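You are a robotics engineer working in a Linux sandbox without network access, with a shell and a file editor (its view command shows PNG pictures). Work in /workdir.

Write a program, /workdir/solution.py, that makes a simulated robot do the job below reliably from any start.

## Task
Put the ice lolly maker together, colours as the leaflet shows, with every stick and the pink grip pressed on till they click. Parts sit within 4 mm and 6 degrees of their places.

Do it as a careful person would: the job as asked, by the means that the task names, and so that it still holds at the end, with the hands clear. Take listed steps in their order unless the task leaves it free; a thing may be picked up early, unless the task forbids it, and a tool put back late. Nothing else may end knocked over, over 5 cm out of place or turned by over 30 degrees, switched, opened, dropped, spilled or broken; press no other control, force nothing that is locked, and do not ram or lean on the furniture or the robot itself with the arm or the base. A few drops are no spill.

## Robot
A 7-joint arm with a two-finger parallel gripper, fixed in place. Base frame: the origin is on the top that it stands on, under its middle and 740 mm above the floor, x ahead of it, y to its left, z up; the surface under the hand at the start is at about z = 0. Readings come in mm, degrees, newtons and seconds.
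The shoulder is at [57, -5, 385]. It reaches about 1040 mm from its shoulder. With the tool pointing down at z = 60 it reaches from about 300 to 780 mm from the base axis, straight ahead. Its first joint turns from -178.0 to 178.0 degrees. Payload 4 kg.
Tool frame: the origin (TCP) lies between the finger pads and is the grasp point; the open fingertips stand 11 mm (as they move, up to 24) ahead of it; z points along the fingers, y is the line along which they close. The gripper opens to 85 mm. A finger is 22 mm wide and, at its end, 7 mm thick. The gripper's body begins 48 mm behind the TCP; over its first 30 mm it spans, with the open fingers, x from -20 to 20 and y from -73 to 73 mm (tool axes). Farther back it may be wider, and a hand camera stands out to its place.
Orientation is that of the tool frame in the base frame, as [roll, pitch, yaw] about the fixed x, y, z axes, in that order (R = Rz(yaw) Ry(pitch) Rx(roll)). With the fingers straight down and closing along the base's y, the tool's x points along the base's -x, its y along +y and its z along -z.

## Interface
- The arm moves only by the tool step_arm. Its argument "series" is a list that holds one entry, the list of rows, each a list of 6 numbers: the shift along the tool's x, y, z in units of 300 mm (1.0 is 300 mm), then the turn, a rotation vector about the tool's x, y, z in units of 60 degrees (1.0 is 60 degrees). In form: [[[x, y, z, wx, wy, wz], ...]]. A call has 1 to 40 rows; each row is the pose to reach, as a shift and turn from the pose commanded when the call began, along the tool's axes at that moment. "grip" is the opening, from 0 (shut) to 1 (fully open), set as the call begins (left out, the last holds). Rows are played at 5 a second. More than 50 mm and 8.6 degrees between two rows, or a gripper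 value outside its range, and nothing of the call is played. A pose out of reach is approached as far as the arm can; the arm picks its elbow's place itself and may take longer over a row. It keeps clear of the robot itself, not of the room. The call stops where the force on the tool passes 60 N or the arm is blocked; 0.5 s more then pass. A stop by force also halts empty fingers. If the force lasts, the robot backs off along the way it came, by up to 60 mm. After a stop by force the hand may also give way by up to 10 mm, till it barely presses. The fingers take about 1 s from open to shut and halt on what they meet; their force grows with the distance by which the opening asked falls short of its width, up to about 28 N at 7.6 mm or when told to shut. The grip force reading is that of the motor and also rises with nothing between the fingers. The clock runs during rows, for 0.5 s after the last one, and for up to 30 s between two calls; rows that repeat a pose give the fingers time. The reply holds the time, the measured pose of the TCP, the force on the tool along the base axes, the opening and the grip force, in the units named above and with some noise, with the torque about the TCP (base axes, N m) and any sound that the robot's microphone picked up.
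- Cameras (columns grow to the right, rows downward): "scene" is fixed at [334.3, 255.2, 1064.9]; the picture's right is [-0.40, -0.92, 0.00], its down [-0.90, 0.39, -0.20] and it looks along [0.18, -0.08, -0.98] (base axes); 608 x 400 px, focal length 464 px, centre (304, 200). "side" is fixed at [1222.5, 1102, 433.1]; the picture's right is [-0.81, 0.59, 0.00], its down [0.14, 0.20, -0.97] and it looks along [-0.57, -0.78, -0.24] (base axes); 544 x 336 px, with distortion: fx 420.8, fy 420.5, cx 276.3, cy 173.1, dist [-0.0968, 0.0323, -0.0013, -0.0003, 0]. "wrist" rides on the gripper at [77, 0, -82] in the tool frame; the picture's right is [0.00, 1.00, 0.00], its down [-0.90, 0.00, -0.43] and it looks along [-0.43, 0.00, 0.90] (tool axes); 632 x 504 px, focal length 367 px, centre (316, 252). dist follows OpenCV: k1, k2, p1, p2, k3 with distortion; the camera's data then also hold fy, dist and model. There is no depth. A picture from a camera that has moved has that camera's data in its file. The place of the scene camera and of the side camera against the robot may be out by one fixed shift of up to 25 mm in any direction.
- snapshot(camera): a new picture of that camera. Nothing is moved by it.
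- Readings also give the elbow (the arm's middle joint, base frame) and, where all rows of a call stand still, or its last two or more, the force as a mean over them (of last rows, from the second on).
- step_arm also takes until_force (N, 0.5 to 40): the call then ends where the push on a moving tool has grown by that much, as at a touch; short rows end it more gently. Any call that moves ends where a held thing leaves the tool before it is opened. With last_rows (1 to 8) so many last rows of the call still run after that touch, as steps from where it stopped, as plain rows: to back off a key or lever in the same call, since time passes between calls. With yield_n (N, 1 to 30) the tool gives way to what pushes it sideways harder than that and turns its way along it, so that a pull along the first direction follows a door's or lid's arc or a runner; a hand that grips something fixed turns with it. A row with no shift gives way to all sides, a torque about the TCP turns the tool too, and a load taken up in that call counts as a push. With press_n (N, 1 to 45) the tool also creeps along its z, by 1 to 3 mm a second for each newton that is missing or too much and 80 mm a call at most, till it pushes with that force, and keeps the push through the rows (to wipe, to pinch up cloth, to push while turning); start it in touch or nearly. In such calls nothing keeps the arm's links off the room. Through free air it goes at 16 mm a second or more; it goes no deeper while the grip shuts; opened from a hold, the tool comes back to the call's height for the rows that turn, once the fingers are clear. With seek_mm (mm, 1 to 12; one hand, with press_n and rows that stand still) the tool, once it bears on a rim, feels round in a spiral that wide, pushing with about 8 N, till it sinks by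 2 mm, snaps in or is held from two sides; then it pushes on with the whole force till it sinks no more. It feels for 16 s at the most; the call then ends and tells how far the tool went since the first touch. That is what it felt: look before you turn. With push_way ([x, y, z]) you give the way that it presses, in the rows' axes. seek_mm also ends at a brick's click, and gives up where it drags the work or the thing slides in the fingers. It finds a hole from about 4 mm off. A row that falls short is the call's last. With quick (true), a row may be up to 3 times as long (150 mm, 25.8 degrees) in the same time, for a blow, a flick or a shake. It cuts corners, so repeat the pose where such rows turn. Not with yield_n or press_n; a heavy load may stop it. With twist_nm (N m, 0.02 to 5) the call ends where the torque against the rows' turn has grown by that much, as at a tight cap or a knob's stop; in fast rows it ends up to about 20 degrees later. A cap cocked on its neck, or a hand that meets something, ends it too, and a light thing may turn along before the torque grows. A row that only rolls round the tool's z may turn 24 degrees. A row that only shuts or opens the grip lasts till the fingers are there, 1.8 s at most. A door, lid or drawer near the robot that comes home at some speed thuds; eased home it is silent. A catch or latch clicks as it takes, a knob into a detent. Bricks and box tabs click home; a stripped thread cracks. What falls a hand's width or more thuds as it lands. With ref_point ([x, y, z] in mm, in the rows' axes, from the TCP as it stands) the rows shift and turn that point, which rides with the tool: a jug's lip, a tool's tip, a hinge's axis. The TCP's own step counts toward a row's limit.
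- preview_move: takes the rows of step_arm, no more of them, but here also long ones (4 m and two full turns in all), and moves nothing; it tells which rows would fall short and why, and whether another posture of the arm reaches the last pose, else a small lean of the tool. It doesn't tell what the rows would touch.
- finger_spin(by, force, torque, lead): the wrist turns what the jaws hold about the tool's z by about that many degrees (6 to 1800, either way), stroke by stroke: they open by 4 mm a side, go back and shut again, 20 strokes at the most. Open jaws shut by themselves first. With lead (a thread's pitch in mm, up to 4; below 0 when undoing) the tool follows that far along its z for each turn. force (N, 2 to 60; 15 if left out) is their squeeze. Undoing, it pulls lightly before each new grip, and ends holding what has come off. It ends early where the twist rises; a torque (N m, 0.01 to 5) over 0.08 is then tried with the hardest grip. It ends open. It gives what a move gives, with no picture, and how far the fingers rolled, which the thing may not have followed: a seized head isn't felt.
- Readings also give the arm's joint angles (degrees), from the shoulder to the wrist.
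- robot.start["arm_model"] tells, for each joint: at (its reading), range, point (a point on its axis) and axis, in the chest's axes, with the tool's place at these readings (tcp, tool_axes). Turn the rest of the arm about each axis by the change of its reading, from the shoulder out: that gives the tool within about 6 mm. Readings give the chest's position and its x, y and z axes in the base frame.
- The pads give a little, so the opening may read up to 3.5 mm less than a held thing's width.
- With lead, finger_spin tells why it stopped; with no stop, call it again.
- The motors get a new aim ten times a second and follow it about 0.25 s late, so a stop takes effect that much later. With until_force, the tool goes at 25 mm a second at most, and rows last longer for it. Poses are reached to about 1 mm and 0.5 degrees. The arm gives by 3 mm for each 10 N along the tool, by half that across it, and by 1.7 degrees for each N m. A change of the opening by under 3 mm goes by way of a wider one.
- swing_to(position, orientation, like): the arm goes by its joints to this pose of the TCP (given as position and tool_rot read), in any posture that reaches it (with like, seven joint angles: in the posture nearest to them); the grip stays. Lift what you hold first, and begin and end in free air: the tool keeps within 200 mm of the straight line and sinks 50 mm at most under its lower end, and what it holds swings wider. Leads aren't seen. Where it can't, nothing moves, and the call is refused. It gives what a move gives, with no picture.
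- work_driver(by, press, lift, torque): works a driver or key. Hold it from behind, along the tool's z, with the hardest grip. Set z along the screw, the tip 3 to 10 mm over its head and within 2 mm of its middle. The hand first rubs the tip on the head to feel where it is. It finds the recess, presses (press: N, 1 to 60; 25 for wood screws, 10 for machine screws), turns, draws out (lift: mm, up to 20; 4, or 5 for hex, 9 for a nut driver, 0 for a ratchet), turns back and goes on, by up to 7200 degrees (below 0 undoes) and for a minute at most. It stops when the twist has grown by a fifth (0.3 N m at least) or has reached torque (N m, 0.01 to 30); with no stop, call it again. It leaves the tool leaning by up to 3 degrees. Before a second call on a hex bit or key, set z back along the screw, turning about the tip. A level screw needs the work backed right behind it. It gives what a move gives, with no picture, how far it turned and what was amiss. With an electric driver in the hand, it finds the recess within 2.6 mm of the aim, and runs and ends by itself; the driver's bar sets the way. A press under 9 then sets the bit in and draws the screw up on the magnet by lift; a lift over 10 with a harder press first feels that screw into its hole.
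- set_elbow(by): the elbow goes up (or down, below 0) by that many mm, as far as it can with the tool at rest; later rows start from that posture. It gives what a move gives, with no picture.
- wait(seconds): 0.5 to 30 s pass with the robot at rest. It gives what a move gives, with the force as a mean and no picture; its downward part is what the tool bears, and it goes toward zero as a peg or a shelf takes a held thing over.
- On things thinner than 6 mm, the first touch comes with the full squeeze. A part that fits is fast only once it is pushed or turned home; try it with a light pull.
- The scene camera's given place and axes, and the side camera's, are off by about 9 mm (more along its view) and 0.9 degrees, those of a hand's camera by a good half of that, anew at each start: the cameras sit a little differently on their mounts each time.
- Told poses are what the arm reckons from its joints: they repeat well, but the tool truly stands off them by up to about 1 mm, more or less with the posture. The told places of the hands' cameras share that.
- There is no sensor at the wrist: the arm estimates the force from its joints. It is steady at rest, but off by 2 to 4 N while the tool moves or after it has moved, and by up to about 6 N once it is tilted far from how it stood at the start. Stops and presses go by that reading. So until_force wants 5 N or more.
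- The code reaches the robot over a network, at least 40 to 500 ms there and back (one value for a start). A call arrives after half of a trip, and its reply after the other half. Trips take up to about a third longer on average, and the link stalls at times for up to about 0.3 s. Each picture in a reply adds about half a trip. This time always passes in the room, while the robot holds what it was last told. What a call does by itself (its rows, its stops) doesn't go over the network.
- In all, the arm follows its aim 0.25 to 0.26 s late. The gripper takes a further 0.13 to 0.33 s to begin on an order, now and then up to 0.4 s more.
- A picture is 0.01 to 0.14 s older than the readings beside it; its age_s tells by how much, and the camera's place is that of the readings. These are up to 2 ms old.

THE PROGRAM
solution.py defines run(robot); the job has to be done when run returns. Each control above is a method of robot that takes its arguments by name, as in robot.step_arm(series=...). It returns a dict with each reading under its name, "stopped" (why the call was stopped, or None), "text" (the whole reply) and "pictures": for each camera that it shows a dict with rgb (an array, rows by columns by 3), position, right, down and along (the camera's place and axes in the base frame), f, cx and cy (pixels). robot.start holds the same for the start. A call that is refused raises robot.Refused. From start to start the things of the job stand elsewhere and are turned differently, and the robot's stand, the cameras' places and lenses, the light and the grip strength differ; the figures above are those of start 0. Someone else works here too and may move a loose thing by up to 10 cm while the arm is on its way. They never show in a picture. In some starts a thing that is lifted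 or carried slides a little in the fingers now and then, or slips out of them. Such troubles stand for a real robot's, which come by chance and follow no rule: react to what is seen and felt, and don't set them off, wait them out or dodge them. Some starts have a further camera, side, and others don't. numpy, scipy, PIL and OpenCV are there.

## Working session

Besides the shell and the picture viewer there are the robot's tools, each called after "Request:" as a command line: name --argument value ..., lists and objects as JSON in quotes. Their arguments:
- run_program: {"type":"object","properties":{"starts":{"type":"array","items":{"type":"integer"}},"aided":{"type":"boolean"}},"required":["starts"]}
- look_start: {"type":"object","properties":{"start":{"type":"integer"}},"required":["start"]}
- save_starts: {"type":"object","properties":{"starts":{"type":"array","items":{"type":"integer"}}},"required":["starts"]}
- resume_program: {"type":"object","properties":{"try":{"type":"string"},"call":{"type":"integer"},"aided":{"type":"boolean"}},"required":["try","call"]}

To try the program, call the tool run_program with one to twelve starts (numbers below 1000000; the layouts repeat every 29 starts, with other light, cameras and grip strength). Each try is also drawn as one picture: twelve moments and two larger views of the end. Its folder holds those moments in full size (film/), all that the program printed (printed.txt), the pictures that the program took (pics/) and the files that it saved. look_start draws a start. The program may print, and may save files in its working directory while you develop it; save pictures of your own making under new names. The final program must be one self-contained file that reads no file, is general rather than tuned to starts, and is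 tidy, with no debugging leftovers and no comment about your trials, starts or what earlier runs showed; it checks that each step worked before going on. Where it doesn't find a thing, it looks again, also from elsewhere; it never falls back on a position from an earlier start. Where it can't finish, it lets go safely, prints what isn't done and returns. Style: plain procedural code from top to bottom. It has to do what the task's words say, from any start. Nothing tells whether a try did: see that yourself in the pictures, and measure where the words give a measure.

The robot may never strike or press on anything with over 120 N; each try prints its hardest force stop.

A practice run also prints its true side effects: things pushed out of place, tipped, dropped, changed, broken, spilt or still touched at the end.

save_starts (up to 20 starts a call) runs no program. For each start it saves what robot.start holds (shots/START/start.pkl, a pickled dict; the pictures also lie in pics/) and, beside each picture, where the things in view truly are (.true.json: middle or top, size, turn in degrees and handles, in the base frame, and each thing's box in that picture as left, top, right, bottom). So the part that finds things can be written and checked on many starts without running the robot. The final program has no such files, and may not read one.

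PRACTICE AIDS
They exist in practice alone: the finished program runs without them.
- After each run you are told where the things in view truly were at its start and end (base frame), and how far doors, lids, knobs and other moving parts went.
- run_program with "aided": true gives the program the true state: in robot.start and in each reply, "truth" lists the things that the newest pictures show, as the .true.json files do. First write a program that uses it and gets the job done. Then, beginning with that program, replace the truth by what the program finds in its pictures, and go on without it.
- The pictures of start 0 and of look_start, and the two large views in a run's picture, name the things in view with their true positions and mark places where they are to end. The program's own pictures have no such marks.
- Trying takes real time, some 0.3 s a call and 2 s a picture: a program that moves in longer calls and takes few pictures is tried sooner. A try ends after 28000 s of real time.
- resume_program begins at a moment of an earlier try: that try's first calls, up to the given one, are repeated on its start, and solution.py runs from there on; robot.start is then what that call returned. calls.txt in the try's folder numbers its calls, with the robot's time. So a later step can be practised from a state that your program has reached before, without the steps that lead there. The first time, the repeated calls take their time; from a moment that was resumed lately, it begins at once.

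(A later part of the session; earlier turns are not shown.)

```bash
cd /workdir; cat src/p1_models.py src/p3_motion.py
```

```text
"""Puts the ice lolly maker together in the order and the colours of its leaflet.

Lengths are in mm and angles in degrees. Poses are 4 x 4 matrices in the robot's base frame.
"""
import cv2
import numpy as np
from scipy.spatial import ConvexHull
from scipy.spatial.transform import Rotation

inv = np.linalg.inv
norm = np.linalg.norm
UP = np.array([0.0, 0.0, 1.0])


# ---------------------------------------------------------------- poses

def frame(position=(0, 0, 0), turn=(0, 0, 0)):
    """The pose (or poses) with this position and rotation vector."""
    position, turn = np.broadcast_arrays(np.asarray(position, float), np.asarray(turn, float))
    pose = np.zeros(position.shape[:-1] + (4, 4))
    turns = Rotation.from_rotvec(turn.reshape(-1, 3).copy(), degrees=True).as_matrix()
    pose[..., :3, :3] = turns.reshape(position.shape + (3,))
    pose[..., :3, 3] = position
    pose[..., 3, 3] = 1
    return pose


def about(axis, angles):
    return frame(turn=np.multiply.outer(np.asarray(angles, float), np.eye(3)["xyz".index(axis)]))


def twist(pose):
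    """The shift and the rotation vector of a pose."""
    return np.r_[pose[:3, 3], Rotation.from_matrix(pose[:3, :3]).as_rotvec(degrees=True)]


def apply(pose, points):
    return np.asarray(points) @ np.swapaxes(pose[..., :3, :3], -1, -2) + pose[..., None, :3, 3]


def spot(pose, point):
    return pose[..., :3, :3] @ np.asarray(point, float) + pose[..., :3, 3]


def shifted(pose, by):
    pose = pose.copy()
    pose[..., :3, 3] += by
    return pose


def unit(vectors):
    return vectors / np.maximum(norm(vectors, axis=-1, keepdims=True), 1e-9)


def tilt(pose):
    return np.degrees(np.arccos(np.clip(pose[..., 2, 2], -1, 1)))


def grid(*axes):
    return np.stack(np.meshgrid(*axes, indexing="ij"), -1).reshape(-1, len(axes)).astype(float)


# ---------------------------------------------------------------- shapes

def rounded(length, width, radius, z, x=0, y=0):
    """An anticlockwise rectangle with round corners."""
    angles = np.radians(np.add.outer([0, 90, 180, 270], [0, 30, 60, 90])).ravel()
    corners = np.repeat([[1, 1], [-1, 1], [-1, -1], [1, -1]], 4, 0) * [length / 2 - radius, width / 2 - radius]
    ring = corners + radius * np.c_[np.cos(angles), np.sin(angles)] + [x, y]
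    return np.c_[ring, np.full(16, z)]


def oval(length, width, z):
    """The anticlockwise superellipse that the moulds and the caps have as their section."""
    angles = np.radians(np.arange(0, 360, 15))
    ring = np.c_[np.cos(angles), np.sin(angles)]
    ring /= norm(ring, 5, axis=1, keepdims=True)
    return np.c_[ring * [length / 2, width / 2], np.full(len(ring), z)]


def pillow(length, width, low, high, radius, x=0):
    """A block with rounded edges."""
    rings = []
    for angle in np.radians([0, 40, 80]):
        inset, rise = radius * (1 - np.cos(angle)), radius * (1 - np.sin(angle))
        for z in (low + rise, high - rise):
            rings.append(rounded(length - 2 * inset, width - 2 * inset, radius - inset, z, x))
    return np.vstack(rings)


def plate(length, width, radius, z, hole, centres, x=0, y=0):
    """The rims of a plate with holes, each with the material on its left."""
    holes = [rounded(*hole, 2, z, x + dx, y + dy)[::-1] for dx, dy in centres]
    return [rounded(length, width, radius, z, x, y)] + holes


def block(x, y, z):
    """A box from its ranges: its pose and its half sizes."""
    ranges = np.array([x, y, z], float)
    return frame(ranges.mean(1)), np.ptp(ranges, axis=1) / 2


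def slab(length, width, low, high, x=0, y=0):
    return block((x - length / 2, x + length / 2), (y - width / 2, y + width / 2), (low, high))


def placed(pose, boxes):
    return [(pose @ middle, half) for middle, half in boxes]


def corners(box):
    return apply(box[0], grid((-1, 1), (-1, 1), (-1, 1)) * box[1])


def stack(section, length, width, heights, inset=0):
    """Points round a column whose length and width run between two values."""
    shares = np.linspace(0, 1, len(heights))
    rings = [section(np.interp(s, (0, 1), length) - inset, np.interp(s, (0, 1), width) - inset, z)
             for s, z in zip(shares, heights)]
    return np.vstack([ring[::3] for ring in rings])


DECK_HOLES = grid((-66, 0, 66), (-43, 43))
STICK_RACK, STICK_HOLES = (217.5, 10), grid((-42.5, 42.5), (-70, 0, 70))
MOULD_RACK, MOULD_HOLES = (-192.5, 10), grid((-32.5, 32.5), (-80, 0, 80))
BOARD_TOP = 20

# solids: convex pieces that make the outline; rims: edges of flat tops; creases: edges within the outline;
# boxes: what has to be kept clear of; skin: points on the surface; core: a point well inside the outline.
SHAPES = {
    "deck": dict(
        solids=[], rims=plate(214.4, 132.4, 8.4, 4, (45.3, 25.5), DECK_HOLES),
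        creases=[rounded(40, 22.2, 3, 26), rounded(30.5, 12.7, 1, 26)],
        boxes=[slab(214, 132, 0, 4), slab(40, 22, 4, 26)],
        skin=np.vstack([grid(np.linspace(-102, 102, 9), (-62, -22, 0, 22, 62), [2]),
                        grid((-100, -33, 33, 100), (-43, 43), [2]), grid((-18, 18), (-9, 9), [25])]),
        core=(0, 0, 4)),
    "mould": dict(
        solids=[np.vstack([oval(50.1, 27.7, 68), oval(50.1, 27.7, 80)]),
                np.vstack([oval(36, 19.7, 0), oval(44.4, 24.3, 68)])],
        rims=[], creases=[oval(41.2, 22.6, 80), oval(50.1, 27.7, 80), oval(50.1, 27.7, 68)],
        boxes=[slab(50, 28, 68, 80), slab(44, 24, 34, 68), slab(40, 22, 0, 34)],
        skin=np.vstack([stack(oval, (36, 43), (19.7, 23.5), (1, 20, 38, 56)),
                        stack(oval, (50, 50), (28, 28), (68, 79))]),
        core=(0, 0, 55)),
    "stick": dict(
        solids=[np.vstack([oval(52, 28.5, 0), oval(52, 28.5, 4)]), pillow(24.3, 12, 0, 42.2, 4.6),
                np.vstack([oval(40.5, 21.8, 0), oval(38, 20.8, -6)]),
                np.vstack([grid((-6.2, 6.2), (-0.9, 0.9), (-6, -48.4)), grid((-3.1, 3.1), (-0.9, 0.9), [-55])])],
        rims=[], creases=[oval(52, 28.5, 0), oval(52, 28.5, 4), oval(38, 20.8, -6), oval(40.5, 21.8, 0)],
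        boxes=[slab(52, 28.5, 0, 4), slab(24, 12, 4, 42), slab(40, 22, -6, 0), slab(12.5, 3, -55, -6)],
        skin=np.vstack([oval(52, 28.5, 2)[::2], grid((-10, 10), (-5, 5), (12, 26, 40)),
                        grid((-5, 5), [0], (-12, -22, -32, -42)), [[0, 0, -54]]]),
        core=(0, 0, 3)),
    "grip": dict(
        solids=[pillow(72, 18.2, 40.2, 56, 4.9), np.vstack([rounded(40, 22, 2.4, 0), rounded(40, 22, 2.4, 41.4)])],
        rims=[], creases=[rounded(40, 22, 2.4, 0), rounded(40, 22, 2.4, 41.4)],
        boxes=[slab(72, 18, 40, 56), slab(40, 22, 0, 41)],
        skin=np.vstack([grid((-34, -17, 0, 17, 34), (-8, 8), (42, 54)), grid((-19, 0, 19), (-10, 10), (1, 14, 28))]),
        core=(0, 0, 34)),
    "stand": dict(
        solids=[pillow(5, 130, 4, 72, 1.5, -104.5), pillow(5, 130, 4, 72, 1.5, 104.5),
                np.vstack([grid((-15.1, 15.1), (-6.1, 6.1), (5, 118)), grid((-12, 12), (-3.5, 3.5), [124])])],
        rims=[], creases=[],
        boxes=[slab(216, 132, 0, 4), slab(6, 132, 4, 72, -104.5), slab(6, 132, 4, 72, 104.5),
               slab(204, 4, 4, 25, 0, -63.3), slab(30, 12, 4, 124)],
        core=(0, 0, 72)),
    "racks": dict(
        solids=[], creases=[],
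        rims=(plate(156.2, 196.1, 5, 80, (41.2, 21.9), STICK_HOLES, *STICK_RACK)
              + plate(116.4, 230.2, 5, 50, (23.6, 41.3), MOULD_HOLES, *MOULD_RACK))),
}

for each in SHAPES.values():
    each["planes"] = [np.unique(ConvexHull(solid).equations.round(4), axis=0) for solid in each["solids"]]

# The drying board with its racks and the frame for the stand, and the bench round it, in the board's frame.
STAND_ON_BOARD = frame((0, -55, BOARD_TOP))
BOARD = [slab(830, 280, -20, BOARD_TOP), slab(236, 152, BOARD_TOP, 26, 0, -55),
         slab(156, 196, 74, 80, *STICK_RACK), slab(156, 6, 20, 74, 217.5, -85), slab(156, 6, 20, 74, 217.5, 105),
         slab(116, 230, 44, 50, *MOULD_RACK), slab(116, 6, 20, 44, -192.5, -102), slab(116, 6, 20, 44, -192.5, 122)]
BENCH = [block((-2000, 2000), (-2000, 2000), (-200, 0)), block((-2000, 2000), (420, 900), (0, 2000)),
         block((-1200, -570), (-100, 900), (0, 2000))]
BENCH_X, BENCH_Y = (-560, 620), (-400, 330)
LEAFLET_FACE = frame((0, -96, 0), (60, 0, 0))
LEAFLET = placed(LEAFLET_FACE, [block((-220, 220), (-8, 312), (-24, 9))]) + [block((-220, 220), (-40, 105), (0, 70))]

# The robot's foot plate, riser, first link and pole, in the base frame.
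ROBOT_FOOT = [block((-92, 121), (-131, 218), (68, 101))]
ROBOT_FOOT += [(about("z", a) @ frame((0, 0, 34)), np.array([122, 33, 34.0])) for a in range(0, 180, 30)]
ROBOT_FOOT += [(frame((60, 0, 270), (0, 0, a)), np.array([48, 21, 170.0])) for a in range(0, 180, 45)]
ROBOT_FOOT += [slab(80, 80, 100, 1500, -57, 174)]

# The leaflet: "from above" with the stand's pink strip in front, and the order of its steps.
PLAN = {"red": (-66, 43), "orange": (0, 43), "yellow": (66, 43),
        "green": (-66, -43), "blue": (0, -43), "purple": (66, -43)}
STAND, DECK = "white stand", "pale deck"
STEPS = [DECK] + [c + " mould" for c in PLAN] + [c + " stick" for c in PLAN] + ["pink grip"]


def colour_of(name):
    return name.split()[0]


def kind_of(name):
    return name.split()[1]


def shape_of(name):
    return SHAPES[kind_of(name)]


def seat_of(name):
    """The thing that carries a part, and the part's place in that thing's frame."""
    height = {"deck": 72, "mould": -64, "stick": 16, "grip": 98}[kind_of(name)]
    if kind_of(name) in ("mould", "stick"):
        return DECK, frame((*PLAN[colour_of(name)], height))
    return STAND, frame((0, 0, height))


def skin_radius(name):
    """How far a part's surface may stand out from its skin points."""
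    return 8 if name == DECK else 3


def nearest_twin(pose, other):
    """Every part looks the same after half a turn: the one of its two poses that is nearer to the other."""
    return pose if pose[:3, 0] @ other[:3, 0] + pose[:3, 1] @ other[:3, 1] >= 0 else pose @ about("z", 180)


def apart(pose, other, point=(0, 0, 0)):
    """The distance and the angle between two poses of a part."""
    turn = twist(inv(other) @ nearest_twin(pose, other))[3:]
    return norm(spot(pose, point) - spot(other, point)), norm(turn)


# ---------------------------------------------------------------- the hand

FULL_OPENING = 85
PAD_WIDTH, PAD_LENGTH = 22, 37.5


def fingertip(opening):
    """How far the fingertips stand ahead of the TCP: the fingers swing on links of 57.5 mm."""
    return np.sqrt(57.5 ** 2 - (np.asarray(opening) / 2 - 5.5) ** 2) - 32.8


def finger_joints(opening):
    """y and z of one finger's pad corner, its two knuckles, its elbow and the root of its inner link."""
    pad = np.array([opening / 2, fingertip(opening)])
    swing = np.arcsin(37 / 57.5) - np.arcsin((opening / 2 - 5.5) / 57.5) - 0.12
    elbow = [30.6 + 31.7 * np.cos(swing), -83.5 + 31.7 * np.sin(swing)]
    return pad, pad + [7.5, -44.5], pad + [25.5, -51], np.array(elbow), np.array([13.2, -77.5])


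def finger_solids(opening):
    """Convex pieces that cover the fingers in the hand camera's picture, in the tool frame."""
    pad, inner, outer, elbow, root = finger_joints(opening)
    disc = 7.5 * np.c_[np.cos(np.arange(8) * np.pi / 4), np.sin(np.arange(8) * np.pi / 4)]
    sections = [(11, pad + grid((0, 7.5), (0, -PAD_LENGTH))),
                (7.5, pad + [[7, -2], [11, -5], [15, -42], [7, -42]]),
                (20, np.vstack([inner + disc, root + disc])),
                (14, np.vstack([inner + disc, outer + disc])),
                (14, np.vstack([outer + disc, elbow + disc]))]
    return [np.array([[x, side * y, z] for x in (-half, half) for y, z in section])
            for side in (-1, 1) for half, section in sections]


def hand_balls(opening):
    """Balls (x, y, z, radius) that fill the hand, in the tool frame; the pads' come first."""
    pad, inner, outer, elbow, root = finger_joints(opening)
    pads = [[x, pad[0] + 3.75, pad[1] - z, 3.75] for x in (-7.3, -2.4, 2.4, 7.3) for z in (3.7, 9, 15, 21, 27, 34)]
    pads += [[x, pad[0] + y, pad[1] - 1, 1] for x in (-10, -5, 0, 5, 10) for y in (1, 6.5)]
    links = [[x, pad[0] + 7 + z / 10, pad[1] - z, 4] for x in (-3.5, 3.5) for z in (8, 16, 24, 32)]
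    for start, end, across, count in ((inner, root, (-13, 0, 13), 4), (inner, outer, (-7, 7), 3),
                                      (outer, elbow, (-7, 7), 4), (elbow, root, (0,), 3)):
        links += [[x, y, z, 7] for x in across for y, z in np.linspace(start, end, count)]
    body = [[0, y, -70, 20] for y in (-18, 0, 18)] + [[0, 0, z, 39] for z in (-105, -130, -160, -190, -220)]
    body += [[0, 0, -255, 48], [0, 0, -305, 65]]
    body += [[83, 0, -95, 21], [55, 0, -112, 12], [-45, -8, -92, 17], [-45, 8, -92, 17], [-45, 0, -106, 19]]
    body += [[64, y, -149, 19] for y in (-30, -10, 10, 30)]
    mirror = [1, -1, 1, 1]
    return np.vstack([pads, np.multiply(pads, mirror), links, np.multiply(links, mirror), body])


def clearance(points, radii, boxes, limit=40):
    """For each set of balls, the least distance to the boxes, up to the limit."""
    points = np.asarray(points, np.float32)
    radii = np.broadcast_to(np.asarray(radii, np.float32), points.shape[:-1]).ravel()
    flat = points.reshape(-1, 3)
    least = np.full(len(flat), limit, np.float32)
    if len(flat) and boxes:
        reach = limit + radii.max()
        columns = np.ascontiguousarray(flat.T)
        middles, halves = np.array([box[0] for box in boxes]), np.array([box[1] for box in boxes])
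        extents = (abs(middles[:, :3, :3]) @ halves[..., None])[..., 0] + reach
        within = (middles[:, :3, 3] + extents > columns.min(1)) & (middles[:, :3, 3] - extents < columns.max(1))
        for middle, half, extent in zip(*(column[within.all(1)] for column in (middles, halves, extents))):
            near = np.flatnonzero(abs(columns[0] - middle[0, 3]) < extent[0])
            for axis in (2, 1):
                near = near[abs(columns[axis, near] - middle[axis, 3]) < extent[axis]]
            over = abs(middle[:3, :3].T @ (columns[:, near] - middle[:3, 3:])) - half[:, None]
            gap = norm(np.maximum(over, 0), axis=0) + np.minimum(over.max(0), 0) - radii[near]
            least[near] = np.minimum(least[near], gap)
    return least.reshape(points.shape[:-1]).min(-1, initial=limit)


def first_hit(eye, rays, boxes):
    """How many times its length each ray runs from the eye before it meets a box."""
    if not boxes or not len(rays):
        return np.full(len(rays), np.inf)
    poses, halves = np.array([b[0] for b in boxes]), np.array([b[1] for b in boxes])[:, None] - 0.8
    start = (eye - poses[:, None, :3, 3]) @ poses[:, :3, :3]
    way = rays @ poses[:, :3, :3] + 1e-9
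    first, second = (-halves - start) / way, (halves - start) / way
    enter, leave = np.minimum(first, second).max(2), np.maximum(first, second).min(2)
    return np.where((enter < leave) & (leave > 0), enter, np.inf).min(0)


def hidden(points, eye, boxes):
    return first_hit(eye, points - eye, boxes) < 1


# ---------------------------------------------------------------- the arm

SHOULDER = np.array([60.0, 0.0, 385.0])
UPPER_ARM, FOREARM, HAND = 420.8, 314.3, 309.5
JOINT_LOW = np.array([-175, -126, -175, 2, -175, -117, -175])
JOINT_HIGH = np.array([175, 126, 175, 145, 175, 117, 175])
JOINT_COMFORT = np.array([20, 15, 20, 8, 20, 15, 25])
SWIVELS = np.radians(np.arange(-80, 81, 20))
POINT_DOWN = about("x", 180)


def hand_pose(position, heading, lean=0):
    """The hand pointing down, its camera toward the heading and the fingers leaning that way."""
    return shifted(about("z", heading) @ about("y", np.negative(lean)) @ POINT_DOWN, position)


def ball_joint(turns):
    """Both sets of z-y-z angles of rotation matrices, with the last axis reversed as the arm has it."""
    first = np.arctan2(turns[..., 1, 2], turns[..., 0, 2])
    last = -np.arctan2(turns[..., 2, 1], -turns[..., 2, 0])
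    bend = np.arccos(np.clip(turns[..., 2, 2], -1, 1))
    return np.stack([first, bend, last], -1), np.stack([first + np.pi, -bend, last + np.pi], -1)


def postures(poses):
    """Joint angles for each pose, each swivel of the elbow and each of four branches; NaN beyond reach."""
    wrist = (poses[:, :3, 3] - HAND * poses[:, :3, 2] - SHOULDER)[:, None]
    span = norm(wrist, axis=-1, keepdims=True)
    out = wrist / span
    above = unit(UP - out[..., 2:] * out)
    side = np.cos(SWIVELS)[:, None] * above + np.sin(SWIVELS)[:, None] * np.cross(out, above)
    rise = np.arccos(np.clip((UPPER_ARM ** 2 + span ** 2 - FOREARM ** 2) / (2 * UPPER_ARM * span), -1, 1))
    upper = np.cos(rise) * out + np.sin(rise) * side
    fore = unit(wrist - UPPER_ARM * upper)
    hinge = np.cross(side, out)
    elbow = np.arccos(np.clip((upper * fore).sum(-1, keepdims=True), -1, 1))
    elbow[np.broadcast_to(span > UPPER_ARM + FOREARM - 4, elbow.shape)] = np.nan
    upper_axes = np.stack([np.cross(hinge, upper), hinge, upper], -1)
    fore_axes = np.stack([np.cross(hinge, fore), hinge, fore], -2)
    hand_axes = fore_axes @ (poses[:, None, :3, :3] * [-1, -1, 1])
    angles = np.stack([np.concatenate([shoulder, elbow, hand * [-1, 1, 1]], -1)
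                       for shoulder in ball_joint(upper_axes) for hand in ball_joint(hand_axes)], 2)
    return (np.degrees(angles) + 180) % 360 - 180


def strain(joints):
    """A cost for joints near their ends; infinite past them."""
    room = np.minimum(joints - JOINT_LOW, JOINT_HIGH - joints)
    cost = 6 * np.square(np.maximum(1 - room / JOINT_COMFORT, 0)).sum(-1)
    return np.where((room > JOINT_COMFORT / 5).all(-1), cost, np.inf)


def choose_postures(paths, start=None):
    """For each path of poses, the joints along it in the easiest posture, and that posture's cost."""
    count, length = paths.shape[:2]
    every = postures(paths.reshape(-1, 4, 4)).reshape(count, length, len(SWIVELS), 4, 7)
    every = np.nan_to_num(every, nan=1e3)
    chain, jump = [every[:, 0]], 0
    for index in range(1, length):
        steps = abs(every[:, index, :, None] - chain[-1][:, :, :, None]).max(-1)
        chain.append(np.take_along_axis(every[:, index], steps.argmin(-1)[..., None], 2))
        jump = np.maximum(jump, steps.min(-1))
    chain = np.stack(chain, 3)
    cost = strain(chain).max(-1) + np.where(jump > 45, np.inf, np.maximum(jump - 20, 0) / 5)
    cost = cost + 1.5 * np.square(SWIVELS)[:, None] + abs(chain[..., 0, 2]) / 120
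    if start is not None:
        cost = cost + abs(chain[..., 0, :] - start).max(-1) / 120
    best = cost.reshape(count, -1).argmin(1)
    pick = np.arange(count), best // 4, best % 4
    return chain[pick], cost[pick]


def arm_chain(joints):
    """The places of the elbow and the wrist, and the tool's pose."""
    q = np.moveaxis(joints, -1, 0)
    upper = shifted(about("z", q[0]) @ about("y", q[1]), SHOULDER) @ frame((0, -11.75, 0)) @ about("z", -q[2])
    elbow = upper @ frame((0, 12.8, UPPER_ARM)) @ about("y", q[3])
    wrist = elbow @ about("z", -q[4]) @ frame((0, 0, FOREARM)) @ about("y", q[5])
    return elbow[..., :3, 3], wrist[..., :3, 3], wrist @ about("z", 180 - q[6]) @ frame((0, 0, HAND))


# ---------------------------------------------------------------- moving

class Trouble(Exception):
    """A step didn't go as planned."""


class Defeat(Exception):
    """The job can't be finished."""


def obstacles(cell, without=()):
    """The boxes of everything that is known, but for the things named."""
    boxes = list(ROBOT_FOOT)
    if "board" in cell:
        boxes += placed(cell["board"], BOARD + BENCH) + placed(cell["leaflet"], LEAFLET)
    else:
        boxes.append(block((-2000, 2000), (-2000, 2000), (-200, 0)))
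    for name, pose in cell["poses"].items():
        if name not in without:
            boxes += placed(pose, shape_of(name)["boxes"])
    return boxes


def note(cell, reply, aim):
    """Keeps the readings of a reply and the pose that the arm is now told to hold."""
    tool = frame(reply["position"])
    tool[:3, :3] = Rotation.from_euler("xyz", reply["tool_rot"], degrees=True).as_matrix()
    short = reply["stopped"] or "out of reach" in reply["text"]
    cell.update(tool=tool, aim=tool if short or aim is None else aim, joints=np.array(reply["joint angles"]),
                opening=reply["opening"], force=np.array(reply.get("mean force", reply["wrist_force"])))
    sounds = " ".join(line for line in reply["text"].splitlines() if line.startswith("heard"))
    cell["clicked"] |= "snap" in sounds or "click" in sounds
    cell["popped"] |= "pop" in sounds
    return not short


def move(cell, pose, step=45, rest=1, **options):
    """Moves the tool in a straight line; tells whether it got there without a stop."""
    change = twist(inv(cell["aim"]) @ pose)
    count = int(np.clip(np.ceil(max(norm(change[:3]) / step, norm(change[3:]) / 8)), 1, 40 - rest))
    shares = np.r_[np.arange(1, count + 1) / count, np.ones(rest)]
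    rows = np.outer(shares, change / [300, 300, 300, 60, 60, 60])
    return note(cell, cell["robot"].step_arm(series=[rows.tolist()], **options), pose)


def pause(cell):
    """Lets the fingers and what they may have dropped come to rest."""
    note(cell, cell["robot"].wait(seconds=1), cell["aim"])


def set_fingers(cell, opening):
    move(cell, cell["aim"], rest=0, grip=float(np.clip(opening / FULL_OPENING, 0, 1)))


def hand_and_load(cell):
    """The balls of the hand and of what it holds, in the tool frame."""
    balls = hand_balls(min(cell["opening"], FULL_OPENING))
    if cell["held"]:
        name, pose = cell["held"]
        skin = apply(pose, shape_of(name)["skin"])
        balls = np.vstack([balls, np.c_[skin, np.full(len(skin), skin_radius(name))]])
    return balls


def between(first, last, step):
    return np.linspace(first, last, 2 + int(abs(last - first).max() / step))


def swing_room(cell, first, last, boxes):
    """The least clearance of the hand, its load and the arm as the joints turn evenly."""
    elbow, wrist, tool = arm_chain(between(first, last, 2.5))
    balls = hand_and_load(cell)
    links = np.linspace(elbow, wrist, 5, axis=1)
    return min(clearance(apply(tool, balls[:, :3]), balls[:, 3], boxes).min(),
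               clearance(links, 55, boxes[len(ROBOT_FOOT) - 1:]).min())


def bulge(first, last):
    """How far the TCP strays from the straight line as the joints turn evenly; sinking counts fourfold."""
    path = arm_chain(between(first, last, 4))[2][:, :3, 3]
    line = path[-1] - path[0]
    shares = np.clip((path - path[0]) @ line / (line @ line + 1e-9), 0, 1)
    aside = norm(path - path[0] - np.outer(shares, line), axis=1).max()
    return max(aside, 4 * (path[[0, -1], 2].min() - path[:, 2].min()))


def swing(cell, pose, joints, splits=5):
    """Goes to the pose by the joints, in pieces so straight that the robot has no cause to take a way of its own."""
    first = cell["joints"]
    if not splits or bulge(first, joints) < 80 and abs(joints - first)[:6].max() < 100:
        orientation = Rotation.from_matrix(pose[:3, :3]).as_euler("xyz", degrees=True)
        try:
            reply = cell["robot"].swing_to(position=pose[:3, 3].tolist(), orientation=orientation.tolist(),
                                           like=joints.tolist())
        except cell["robot"].Refused as refusal:
            raise Trouble(f"the arm refuses to swing: {refusal}") from None
        if not note(cell, reply, pose) or norm(cell["tool"][:3, 3] - pose[:3, 3]) > 8:
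            cell["aim"] = cell["tool"]
            raise Trouble(f"the arm stopped on its way: {reply['stopped']}")
    else:
        middle = (first + joints) / 2
        swing(cell, arm_chain(middle)[2], middle, splits - 1)
        swing(cell, pose, joints, splits - 1)


def exits(cell, pose, joints, boxes):
    """Poses behind or above a pose that the hand can slide to, with their joints and how far off they count as."""
    found = [(pose, joints, 0)]
    balls = hand_and_load(cell)
    room = min(clearance(apply(pose, balls[:, :3]), balls[:, 3], boxes) - 1, 4)
    slanting = unit(spot(about("z", np.arange(0, 360, 60)), (1, 0, 1)))
    for way, extra in [(-pose[:3, 2], 0), (UP, 1), (unit(UP - pose[:3, 2]), 2)] + [(way, 30) for way in slanting]:
        last = joints
        for distance in (40, 80, 120, 160):
            steps = np.array([shifted(pose, way * (distance - back)) for back in (30, 20, 10, 0)])
            options = np.nan_to_num(postures(steps[-1:]).reshape(-1, 7), nan=1e3)
            cost = abs(options - last).max(1) + strain(options)
            if cost.min() > 35 or clearance(apply(steps, balls[:, :3]), balls[:, 3], boxes).min() < room:
                break
            last = options[cost.argmin()]
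            found.append((steps[-1], last, distance + extra))
    return found


def detours(first, last):
    """Lists of postures to swing through: none, with the shoulder raised, and with the wrist turning in mid-air."""
    def raised(joints, by):
        return [joints - np.sign(joints[1]) * by * np.eye(7)[1]] if by else []

    lifts = [raised(first, a) + raised(last, b) for a, b in ((0, 0), (25, 0), (0, 25), (25, 25), (50, 50))]
    arms = grid(np.arange(-150, 151, 30), (-15, 15), [0], (70, 110))
    arms = arms[np.argsort(abs(arms - first[:4]).max(1) + abs(arms - last[:4]).max(1))]
    return lifts + [[np.r_[arm, first[4:]], np.r_[arm, last[4:]]] for arm in arms]


def find_route(cell, pose, joints, boxes):
    """Where to slide out to, which postures to swing through, and where to slide in from."""
    starts, ends = exits(cell, cell["aim"], cell["joints"], boxes), exits(cell, pose, joints, boxes)
    rooms = {}

    def room(first, last):
        key = first.tobytes(), last.tobytes()
        if key not in rooms:
            rooms[key] = swing_room(cell, first, last, boxes)
        return rooms[key]

    for margin in (22, 10, 4):
        outs, ins = ([way for way in sorted(ways, key=lambda way: way[2]) if room(way[1], way[1]) > margin]
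                     for ways in (starts, ends))
        pairs = sorted(((a, b) for a in outs[:5] + outs[5::5] for b in ins[:5] + ins[5::5]),
                       key=lambda pair: pair[0][2] + pair[1][2])
        for vias in detours(cell["joints"], joints):
            if len(vias) < 2 or room(*vias) > margin:
                for start, end in pairs:
                    stops = [start[1]] + vias + [end[1]]
                    if all(room(a, b) > margin for a, b in zip(stops, stops[1:])):
                        return start, vias, end
    raise Trouble("no clear way for the arm")


def travel(cell, pose, joints):
    """Takes the hand to a pose through free air."""
    start, vias, end = find_route(cell, pose, joints, obstacles(cell))
    if start[2] and not move(cell, start[0], rest=0):
        raise Trouble("the hand stopped as it rose")
    for via in vias:
        swing(cell, arm_chain(via)[2], via)
    swing(cell, end[0], end[1])
    if end[2] and not move(cell, pose, step=30):
        raise Trouble("the hand stopped as it came down")
```

```bash
cd /workdir; cat src/p6_task.py
```

```text
# ---------------------------------------------------------------- keeping track of the parts

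def seen_well(cell, view, name, pose):
    view, blockers = without_twin(view, name), obstacles(cell, [name])
    good, bad = agreement(view, name, pose, blockers)
    sharp, count = sharpness(view, name, pose, blockers)
    return good > max(45, 1.5 * bad) or good > 20 and count > 40 and sharp > 0.65 * count


def refit(cell, name, expected, views, spread, reach=8, starts=(), pivot=None):
    """Fits a part from where it is expected and from other starts; gives the best fit and its merit, at most 1."""
    views, blockers = [without_twin(view, name) for view in views], obstacles(cell, [name])
    skin = shape_of(name)["skin"]
    usual = sum(sharpness(view, name, expected, blockers)[1] for view in views)
    schedules = [(3, 3, 2, 2)] + [(reach, 0.7 * reach, 0.5 * reach, 4, 3, 2, 2)] * (reach > 3)
    fits = [fit_pose(views, name, start, blockers, reaches, spread, pivot)
            for start in (expected, *starts) for reaches in schedules]
    best = -np.inf, expected, 0
    for pose in [expected] + fits:
        sharp, count = sum(sharpness(view, name, pose, blockers) for view in views)
        moved = np.log1p(np.square(apply(pose, skin) - apply(expected, skin)).sum(1).mean() / 3)
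        score = (sharp - 0.35 * count - 4 * moved) / (0.325 * (usual + count) + 5) - 0.02 * moved
        best = max(best, (score, pose, sharp / (count + 5)), key=lambda fit: fit[0])
    return best[1:]


def adopt(cell, name, pose, views):
    """Keeps a part's pose and the newest views that bear it out."""
    cell["poses"][name] = pose
    cell["views"][name] = [view for view in views if seen_well(cell, view, name, pose)][-4:]


def take_stock(cell):
    """Surveys the bench and finds as many of the parts as the views show."""
    views, found = survey(cell), {}
    for view in views:
        view["poses"] = cell["poses"]
    for loose in (False, True):
        for name in STEPS:
            pose = None if name in cell["poses"] else recognise(cell, views, name, loose)
            if pose is not None:
                cell["poses"][name] = found[name] = pose
    for view in views:
        view["poses"] = dict(cell["poses"])
    for name, pose in found.items():
        adopt(cell, name, pose, views)


def forget(cell, name, place=None):
    """Drops a part's pose, and keeps where to begin looking for it."""
    pose = cell["poses"].pop(name, None)
    cell["seated"].discard(name)
    cell["last_seen"][name] = spot(pose, shape_of(name)["core"]) if place is None else place


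def examine(cell, name, place, views):
    """Looks at a place from several sides and recognises the part there; tells whether that worked."""
    for slant in (0, 35, 50, 50):
        things = [name], place + grid((-20, 20), (-20, 20), (5, 20))
        views = views + [look(cell, place, 230, views, things=things, slant=slant)]
        pose = recognise(cell, views, name)
        if pose is not None:
            place = spot(pose, shape_of(name)["core"])
            if sum(seen_well(cell, view, name, pose) for view in views) >= 2:
                views = [view for view in views if seen_well(cell, view, name, pose)]
                adopt(cell, name, refit(cell, name, pose, views, (4, 4, 4, 5, 5, 5))[0], views)
                return True
    return False


def places_to_search(cell, name):
    """Where a part was last, where the scene camera sees its colour, and then all over the bench."""
    if name in cell["last_seen"]:
        yield cell["last_seen"][name]
    for row in (-30, 150, -250):
        yield from sightings(cell, [without_twin(scene_view(cell), name)], name, 2 if row == -30 else 1)
        yield from apply(cell["board"], grid((300, 0, -300, 550, -480), [row], [BOARD_TOP]))


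def search(cell, name):
    """Finds a part whose pose isn't known."""
    for place in places_to_search(cell, name):
        try:
            view = look(cell, place, 350)
            pose = recognise(cell, [view], name)
            hints = [spot(pose, shape_of(name)["core"])] if pose is not None else []
            hints += list(sightings(cell, [without_twin(view, name)], name, 1))
            if hints and examine(cell, name, hints[0], [view]):
                return
        except Trouble:
            continue
    raise Defeat(f"the {name} is nowhere to be seen")


def follow(cell, name, view):
    """Refines a part's pose with a new view; tells whether the view leaves it where it was."""
    pose, blockers = cell["poses"][name], obstacles(cell, [name])
    if agreement(without_twin(view, name), name, pose, blockers).sum() < (150 if name == DECK else 35):
        return True
    alone, _ = refit(cell, name, pose, [view], (3, 3, 1, 3, 3, 5), 12)
    distance, angle = apart(alone, pose, shape_of(name)["core"])
    if distance > 4 or angle > 8 or not seen_well(cell, view, name, alone):
        return False
    views = cell["views"][name] + [view]
    both, _ = refit(cell, name, pose, views, (2, 2, 2, 2, 2, 3), 3, [alone])
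    if seen_well(cell, view, name, both):
        adopt(cell, name, both, views)
    else:
        adopt(cell, name, alone, [view])
    return True


def off_place(cell, name):
    """How far a part is beside its place, how far above it, and by how much it is turned."""
    pose, place, core = cell["poses"][name], place_of(cell, name), shape_of(name)["core"]
    offset = spot(pose, core) - spot(place, core)
    return norm(offset[:2]), offset[2], apart(pose, place)[1]


def settle(cell, *names):
    """Notes parts as seated, and sets all the seated ones exactly on what carries them."""
    cell["seated"].update(names)
    cell["poses"][DECK] = nearest_twin(cell["poses"][DECK], cell["poses"][STAND])
    for name in cell["seated"] - {STAND, DECK}:
        cell["poses"][name] = place_of(cell, name)


def showing(cell, views, name):
    """Of the points on top of a part that should be in sight, how many have its colour and how many another."""
    shape, pose, counts = shape_of(name), cell["poses"][name], np.zeros(len(LABELS))
    skin = shape["skin"]
    points = apply(pose, skin if name == DECK else skin[skin[:, 2] >= 0.25 * skin[:, 2].max()] * [0.8, 0.8, 0.95])
    for view in views:
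        in_sight = ~hidden(points, view["camera"][:3, 3], obstacles(cell, [name]))
        labels = labels_at(without_twin(view, name), project(view, points[in_sight])[0])
        counts += np.bincount(labels, minlength=len(LABELS))
    counts[[LABEL["hand"], LABEL["twin"], LABEL["other"]]] = 0
    return counts[LABEL[colour_of(name)]], counts.sum() - counts[LABEL[colour_of(name)]]


def inspect(cell):
    """Looks at the lolly maker from three sides and forgets the parts that aren't seen in their places."""
    middle, views = spot(cell["poses"][STAND], (0, 0, 100)), []
    cell["popped"] = False
    for _ in range(3):
        views.append(look(cell, middle, 300, views, slant=40))
    for name in reversed(STEPS):
        covered = kind_of(name) == "mould" and colour_of(name) + " stick" in cell["seated"]
        if name in cell["seated"] and not covered:
            own, other = showing(cell, views, name)
            if other > own + 2:
                print(f"The {name} isn't seen in its place.")
                forget(cell, name)


def relocate(cell):
    """Finds the seated deck where it has moved to, and takes the board and all on it to have moved along."""
    before = cell["poses"][DECK]
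    forget(cell, DECK)
    search(cell, DECK)
    now = nearest_twin(cell["poses"][DECK], before)
    if abs(now - before)[2, 3] > 3 or tilt(now) > 3:
        raise Defeat("the lolly maker has been knocked out of its place")
    change = level_pose(now) @ inv(level_pose(before))
    for name, pose in cell["poses"].items():
        if name != DECK and floor_under(cell, pose[:3, 3]) > BOARD_TOP / 2:
            cell["poses"][name] = change @ pose
    cell["board"] = change @ cell["board"]
    settle(cell, DECK)


# ---------------------------------------------------------------- handling

CLICKING = ("stick", "grip")
TOUCH_FORCE, PRESS_FORCE = 8, 16


def slide(cell, pose, force, step=12):
    """Moves to a pose until the push grows by the force; gives the distance that is left."""
    if move(cell, pose, step, until_force=force):
        return 0
    return norm(cell["tool"][:3, 3] - pose[:3, 3])


def withdraw(cell):
    """Takes the hand back from where it is by about a finger's length."""
    ways = exits(cell, cell["aim"], cell["joints"], obstacles(cell))
    move(cell, min(ways, key=lambda way: abs(way[2] - 80))[0], step=20)


def check_grip(cell):
    """Raises where the fingers have lost what they held."""
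    if cell["held"] and cell["opening"] < 0.8:
        name, held = cell["held"]
        cell["held"] = None
        place = spot(cell["tool"] @ held, shape_of(name)["core"])
        forget(cell, name, np.r_[place[:2], BOARD_TOP])
        raise Trouble(f"the {name} has slipped out of the fingers")


def measure_hold(cell, guesses=()):
    """Finds how the part sits in the fingers; gives the view."""
    check_grip(cell)
    name, held = cell["held"]
    view = snapshot(cell)
    pads, expected = view["tool"] @ frame((0, 0, 14)), view["tool"] @ held
    starts = [view["tool"] @ guess for guess in guesses]
    pose, merit = refit(cell, name, expected, [view], (1.2, 0.7, 1.2, 0.6, 2.5, 0.6), 12, starts, pads)
    for slips, reach in ((grid((-5, 0, 5), (-4, 0, 6, 12), (-32, -16, -7, 0, 7, 16, 32)), 16),
                         (grid((-1.5, 0, 1.5), (-2, 0, 2), (-4, 0, 4)), 3)):
        if merit < 0.7:
            starts = pads @ frame(np.insert(slips[:, :2], 1, 0, axis=1)) @ about("y", slips[:, 2]) @ inv(pads) @ pose
            pose, merit = refit(cell, name, expected, [view], (2.5, 0.7, 2.5, 1.5, 4, 1.5), reach, starts, pads)
    cell["hold_known"] = merit > (0.45 if abs(cell["opening"] - cell["width"]) < 3 else 0.7)
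    if cell["hold_known"]:
        cell["held"] = name, inv(view["tool"]) @ pose
    view["poses"][name] = view["tool"] @ cell["held"][1]
    return view


def pick(cell, name, plan):
    """Takes a part as planned and lifts it clear."""
    cell["tried"].append(cell["poses"][name] @ plan["hand"])
    set_fingers(cell, plan["width"] + plan["gap"])
    travel(cell, shifted(cell["poses"][name] @ plan["hand"], plan["way_in"]), plan["joints"])
    if not follow(cell, name, snapshot(cell)):
        forget(cell, name)
        raise Trouble(f"the {name} isn't where it was")
    hand = cell["poses"][name] @ plan["hand"]
    forget(cell, name)
    move(cell, shifted(hand, 0.8 * plan["way_in"]), step=20, rest=0)
    if slide(cell, shifted(hand, 0.15 * plan["way_in"]), TOUCH_FORCE) > 0 or slide(cell, hand, TOUCH_FORCE, 2) > 2:
        move(cell, shifted(hand, plan["way_in"]), step=20)
        raise Trouble(f"the fingers met something on their way to the {name}")
    set_fingers(cell, 0)
    if not max(0.8, plan["width"] - 9) < cell["opening"] < plan["width"] + 5:
        set_fingers(cell, plan["width"] + plan["gap"])
        move(cell, shifted(hand, plan["way_in"]), step=20)
        raise Trouble(f"the fingers didn't close on the {name} as they should")
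    cell.update(held=(name, inv(plan["firm"])), width=plan["width"], stages=plan.get("stages"), refusals=0,
                hold_known=False, pressed=False)
    for offset in plan["way_out"][[3, 6]]:
        if slide(cell, shifted(hand, offset), 20, 20) > 5:
            pause(cell)
            check_grip(cell)
            move(cell, hand, step=10, until_force=TOUCH_FORCE)
            set_fingers(cell, plan["width"] + plan["gap"])
            cell["held"] = None
            move(cell, shifted(hand, plan["way_in"]), step=20)
            raise Trouble(f"the {name} doesn't come free")
    measure_hold(cell, [inv(plan["hand"])])


def held_grasp(cell):
    """A table with the grasp that the hand has now."""
    hands = inv(cell["held"][1])[None]
    return dict(hand=hands, firm=hands, width=np.array([cell["opening"]]), cost=np.zeros(1))


def bring_above(cell, plan):
    """Carries the part to above its goal and measures the hold there; gives the view if the hold is still the same."""
    name, held = cell["held"]
    travel(cell, shifted(plan["goal"] @ inv(held), ENTRY[kind_of(name)] * UP), plan["joints"])
    view = measure_hold(cell)
    distance, angle = apart(cell["held"][1], held, shape_of(name)["core"])
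    return view if distance < 3 and angle < 4 else None


def let_go(cell):
    """Opens the fingers, takes the hand back and looks where the part has come to rest."""
    name, held = cell["held"]
    pose = cell["tool"] @ held
    move(cell, cell["tool"], rest=0)
    set_fingers(cell, cell["opening"] + RELEASE_GAP)
    cell["held"], cell["poses"][name] = None, pose
    withdraw(cell)
    view = snapshot(cell)
    starts = [nearest_twin(slot, pose) for slot in slots(cell, name) if apart(slot, pose)[0] < 40]
    fitted, _ = refit(cell, name, pose, [view], (3, 3, 2, 4, 4, 4), 14, starts)
    view["poses"][name] = fitted if seen_well(cell, view, name, fitted) else pose
    adopt(cell, name, view["poses"][name], [view])


def press_down(cell, hand):
    """Pushes the hand down past this pose until it bears, and feels round for the way in if nothing has clicked."""
    if not cell["clicked"]:
        slide(cell, shifted(hand, -12 * UP), PRESS_FORCE, 1)
    check_grip(cell)
    if not cell["clicked"] and cell["held"]:
        down = -cell["aim"][2, :3]
        reply = cell["robot"].step_arm(series=[[[0] * 6] * 3], press_n=PRESS_FORCE + 4, seek_mm=6,
                                       push_way=down.tolist())
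        note(cell, reply, None)


def insert(cell, plan):
    """Lowers the held part into its place, and presses it home if it is to click."""
    name, kind = cell["held"][0], kind_of(cell["held"][0])
    view = bring_above(cell, plan)
    if view is None or not cell["hold_known"]:
        return
    if name != DECK:
        if not follow(cell, DECK, view):
            return relocate(cell)
        settle(cell)
    hand = nearest_twin(place_of(cell, name), plan["goal"]) @ inv(cell["held"][1])
    above = shifted(hand, ENTRY[kind] * UP)
    move(cell, above, step=20)
    cell["clicked"] = False
    left = slide(cell, shifted(hand, 8 * UP), PRESS_FORCE if kind == "stick" else TOUCH_FORCE, 3)
    check_grip(cell)
    if left > max(ENTRY[kind] - 35, 3):
        move(cell, above, step=20)
        cell["refusals"] += 1
        raise Trouble(f"the {name} doesn't go in")
    if kind in CLICKING:
        press_down(cell, hand)
    elif not left:
        slide(cell, shifted(hand, UP), TOUCH_FORCE, 2)
    check_grip(cell)
    let_go(cell)
    if kind in CLICKING and cell["clicked"]:
        settle(cell, name)


def press_home(cell, name):
    """Presses with the shut fingers on top of a part that stands in its place but hasn't clicked."""
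    place, top = place_of(cell, name), np.vstack(shape_of(name)["solids"])[:, 2].max()
    hands = place @ hand_pose((0, 0, top + fingertip(0)), np.arange(0, 360, 90))
    balls, ways = hand_balls(0), np.outer((60, 0), UP)
    room = clearance(apply(hands, balls[:, :3]), balls[:, 3], obstacles(cell, [name]))
    cost, joints = arm_cost(cell, shifted(np.repeat(hands[:, None], 2, 1), ways), np.where(room > 2, -room / 20, np.inf))
    if not np.isfinite(cost).any():
        raise Trouble(f"there is no way to press on the {name}")
    hand = hands[cost.argmin()]
    set_fingers(cell, 0)
    travel(cell, shifted(hand, ways[0]), joints[cost.argmin(), 0])
    cell["clicked"] = False
    slide(cell, shifted(hand, 3 * UP), PRESS_FORCE - 4, 3)
    press_down(cell, hand)
    home = cell["clicked"] or abs(cell["tool"][2, 3] - hand[2, 3]) < 1.5
    move(cell, shifted(hand, ways[0]), step=20)
    if not home:
        raise Trouble(f"the {name} doesn't click")
    settle(cell, name)


def set_down(cell, plan):
    """Puts the held part on a stage."""
    if bring_above(cell, plan) is not None:
        hand = plan["goal"] @ inv(cell["held"][1])
        move(cell, shifted(hand, ENTRY[kind_of(cell["held"][0])] * UP), step=20)
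        if not slide(cell, shifted(hand, 8 * UP), TOUCH_FORCE):
            slide(cell, shifted(hand, -1.5 * UP), TOUCH_FORCE - 2, 1.5)
        check_grip(cell)
        let_go(cell)


def stage_options(cell, name):
    """Lists of stages for the held part: the planned ones, those that lead on to its place, and any."""
    if cell["stages"] and cell["hold_known"]:
        yield cell["stages"]
    if seat_of(name)[0] in cell["seated"] and cell["hold_known"]:
        yield good_stages(cell, name, fit_for_seat(cell, name, 2), 2)
    yield [(0, pose) for group in stages(cell, name, cell["hold_known"]) for pose in group]


def deliver(cell, due):
    """Puts the held part in its place if it is due and the grasp allows that, or else on a stage."""
    name, grasp = cell["held"][0], held_grasp(cell)
    if name == due and cell["hold_known"] and not cell["stages"] and cell["refusals"] < 2:
        plan = best_of(putting(cell, name, shifted(place_of(cell, name), UP), grasp, 0.5))
        if plan:
            return insert(cell, plan)
    for options in filter(None, stage_options(cell, name)):
        for lift in (0, 4, 12):
            plan = best_of(staging(cell, name, grasp, [(cost, shifted(pose, lift * UP)) for cost, pose in options], 1))
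            if plan:
                return set_down(cell, plan)
    raise Trouble(f"there is no place to put the {name} down")


def plan_pick(cell, name):
    """The part to take next on the way to putting this one in its place, and how to take it."""
    for margin in (2, 0.5):
        onward = fit_for_seat(cell, name, margin)
        direct = best_of(taking(cell, name, cell["poses"][name], onward, margin))
        if direct and direct["cost"] < 9:
            return name, direct
        staged = plan_staging(cell, name, good_stages(cell, name, onward, margin), margin)
        if direct and (not staged or direct["cost"] < staged["cost"] + 6):
            return name, direct
        if staged:
            return name, staged
    distances = {other: norm((pose - cell["poses"][name])[:3, 3]) for other, pose in cell["poses"].items()}
    for other in sorted(distances, key=distances.get):
        if other not in cell["seated"] and distances[other] < 130:
            anywhere = [(0, pose) for group in stages(cell, other, other == name) for pose in group]
            staged = plan_staging(cell, other, anywhere, 0.5)
            if staged:
                return other, staged
    forget(cell, name)
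    raise Trouble(f"there is no way to take the {name}")


# ---------------------------------------------------------------- the job

def next_action(cell, name):
    """Does what brings a part nearer to being seated, going by what has been seen and felt."""
    check_grip(cell)
    if cell["held"]:
        return deliver(cell, name)
    if name not in cell["poses"]:
        return search(cell, name)
    beside, above, angle = off_place(cell, name)
    if kind_of(name) in CLICKING and beside < 5 and above < 30 and angle < 12 and not cell["pressed"]:
        cell["pressed"] = True
        return press_home(cell, name)
    views = cell["views"][name]
    if len(views) < (2 if tilt(cell["poses"][name]) > 8 else 1):
        forget(cell, name)
        return examine(cell, name, cell["last_seen"][name], views)
    if kind_of(name) not in CLICKING and beside < 3 and abs(above) < 3 and angle < 5:
        return settle(cell, name)
    return pick(cell, *plan_pick(cell, name))


def install(cell, name):
    """Does one step of the leaflet."""
    setbacks = 0
    cell.update(tried=[], pressed=False)
    for _ in range(40):
        if name in cell["seated"]:
            return
        try:
            next_action(cell, name)
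        except Trouble as trouble:
            print(f"{name}: {trouble}")
            setbacks += 1
            if setbacks > 12:
                break
            pause(cell)
    raise Defeat(f"the {name} won't go in its place")


def give_up(cell):
    """Puts down what the hand holds and takes the hand clear."""
    for _ in range(3):
        try:
            check_grip(cell)
            if cell["held"]:
                deliver(cell, None)
        except Trouble:
            pause(cell)
    if cell["held"]:
        slide(cell, shifted(cell["aim"], (BOARD_TOP - cell["aim"][2, 3]) * UP), TOUCH_FORCE)
        let_go(cell)
    withdraw(cell)


def assemble(cell):
    """Does the steps that are still to do, in their order, until a look at the whole shows all parts in place."""
    for _ in range(3 * len(STEPS)):
        to_do = [name for name in STEPS if name not in cell["seated"]]
        if to_do:
            install(cell, to_do[0])
        if len(to_do) <= 1 or cell["popped"]:
            inspect(cell)
            if cell["seated"].issuperset(STEPS):
                return
    raise Defeat("parts keep coming out of their places")


def run(robot):
    cell = new_cell(robot)
    try:
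        take_stock(cell)
        assemble(cell)
        print("The lolly maker is put together.")
    except (Trouble, Defeat) as reason:
        print(f"Stopped: {reason}.")
        give_up(cell)
        print("Not in place:", ", ".join(name for name in STEPS if name not in cell["seated"]) or "not known")
```

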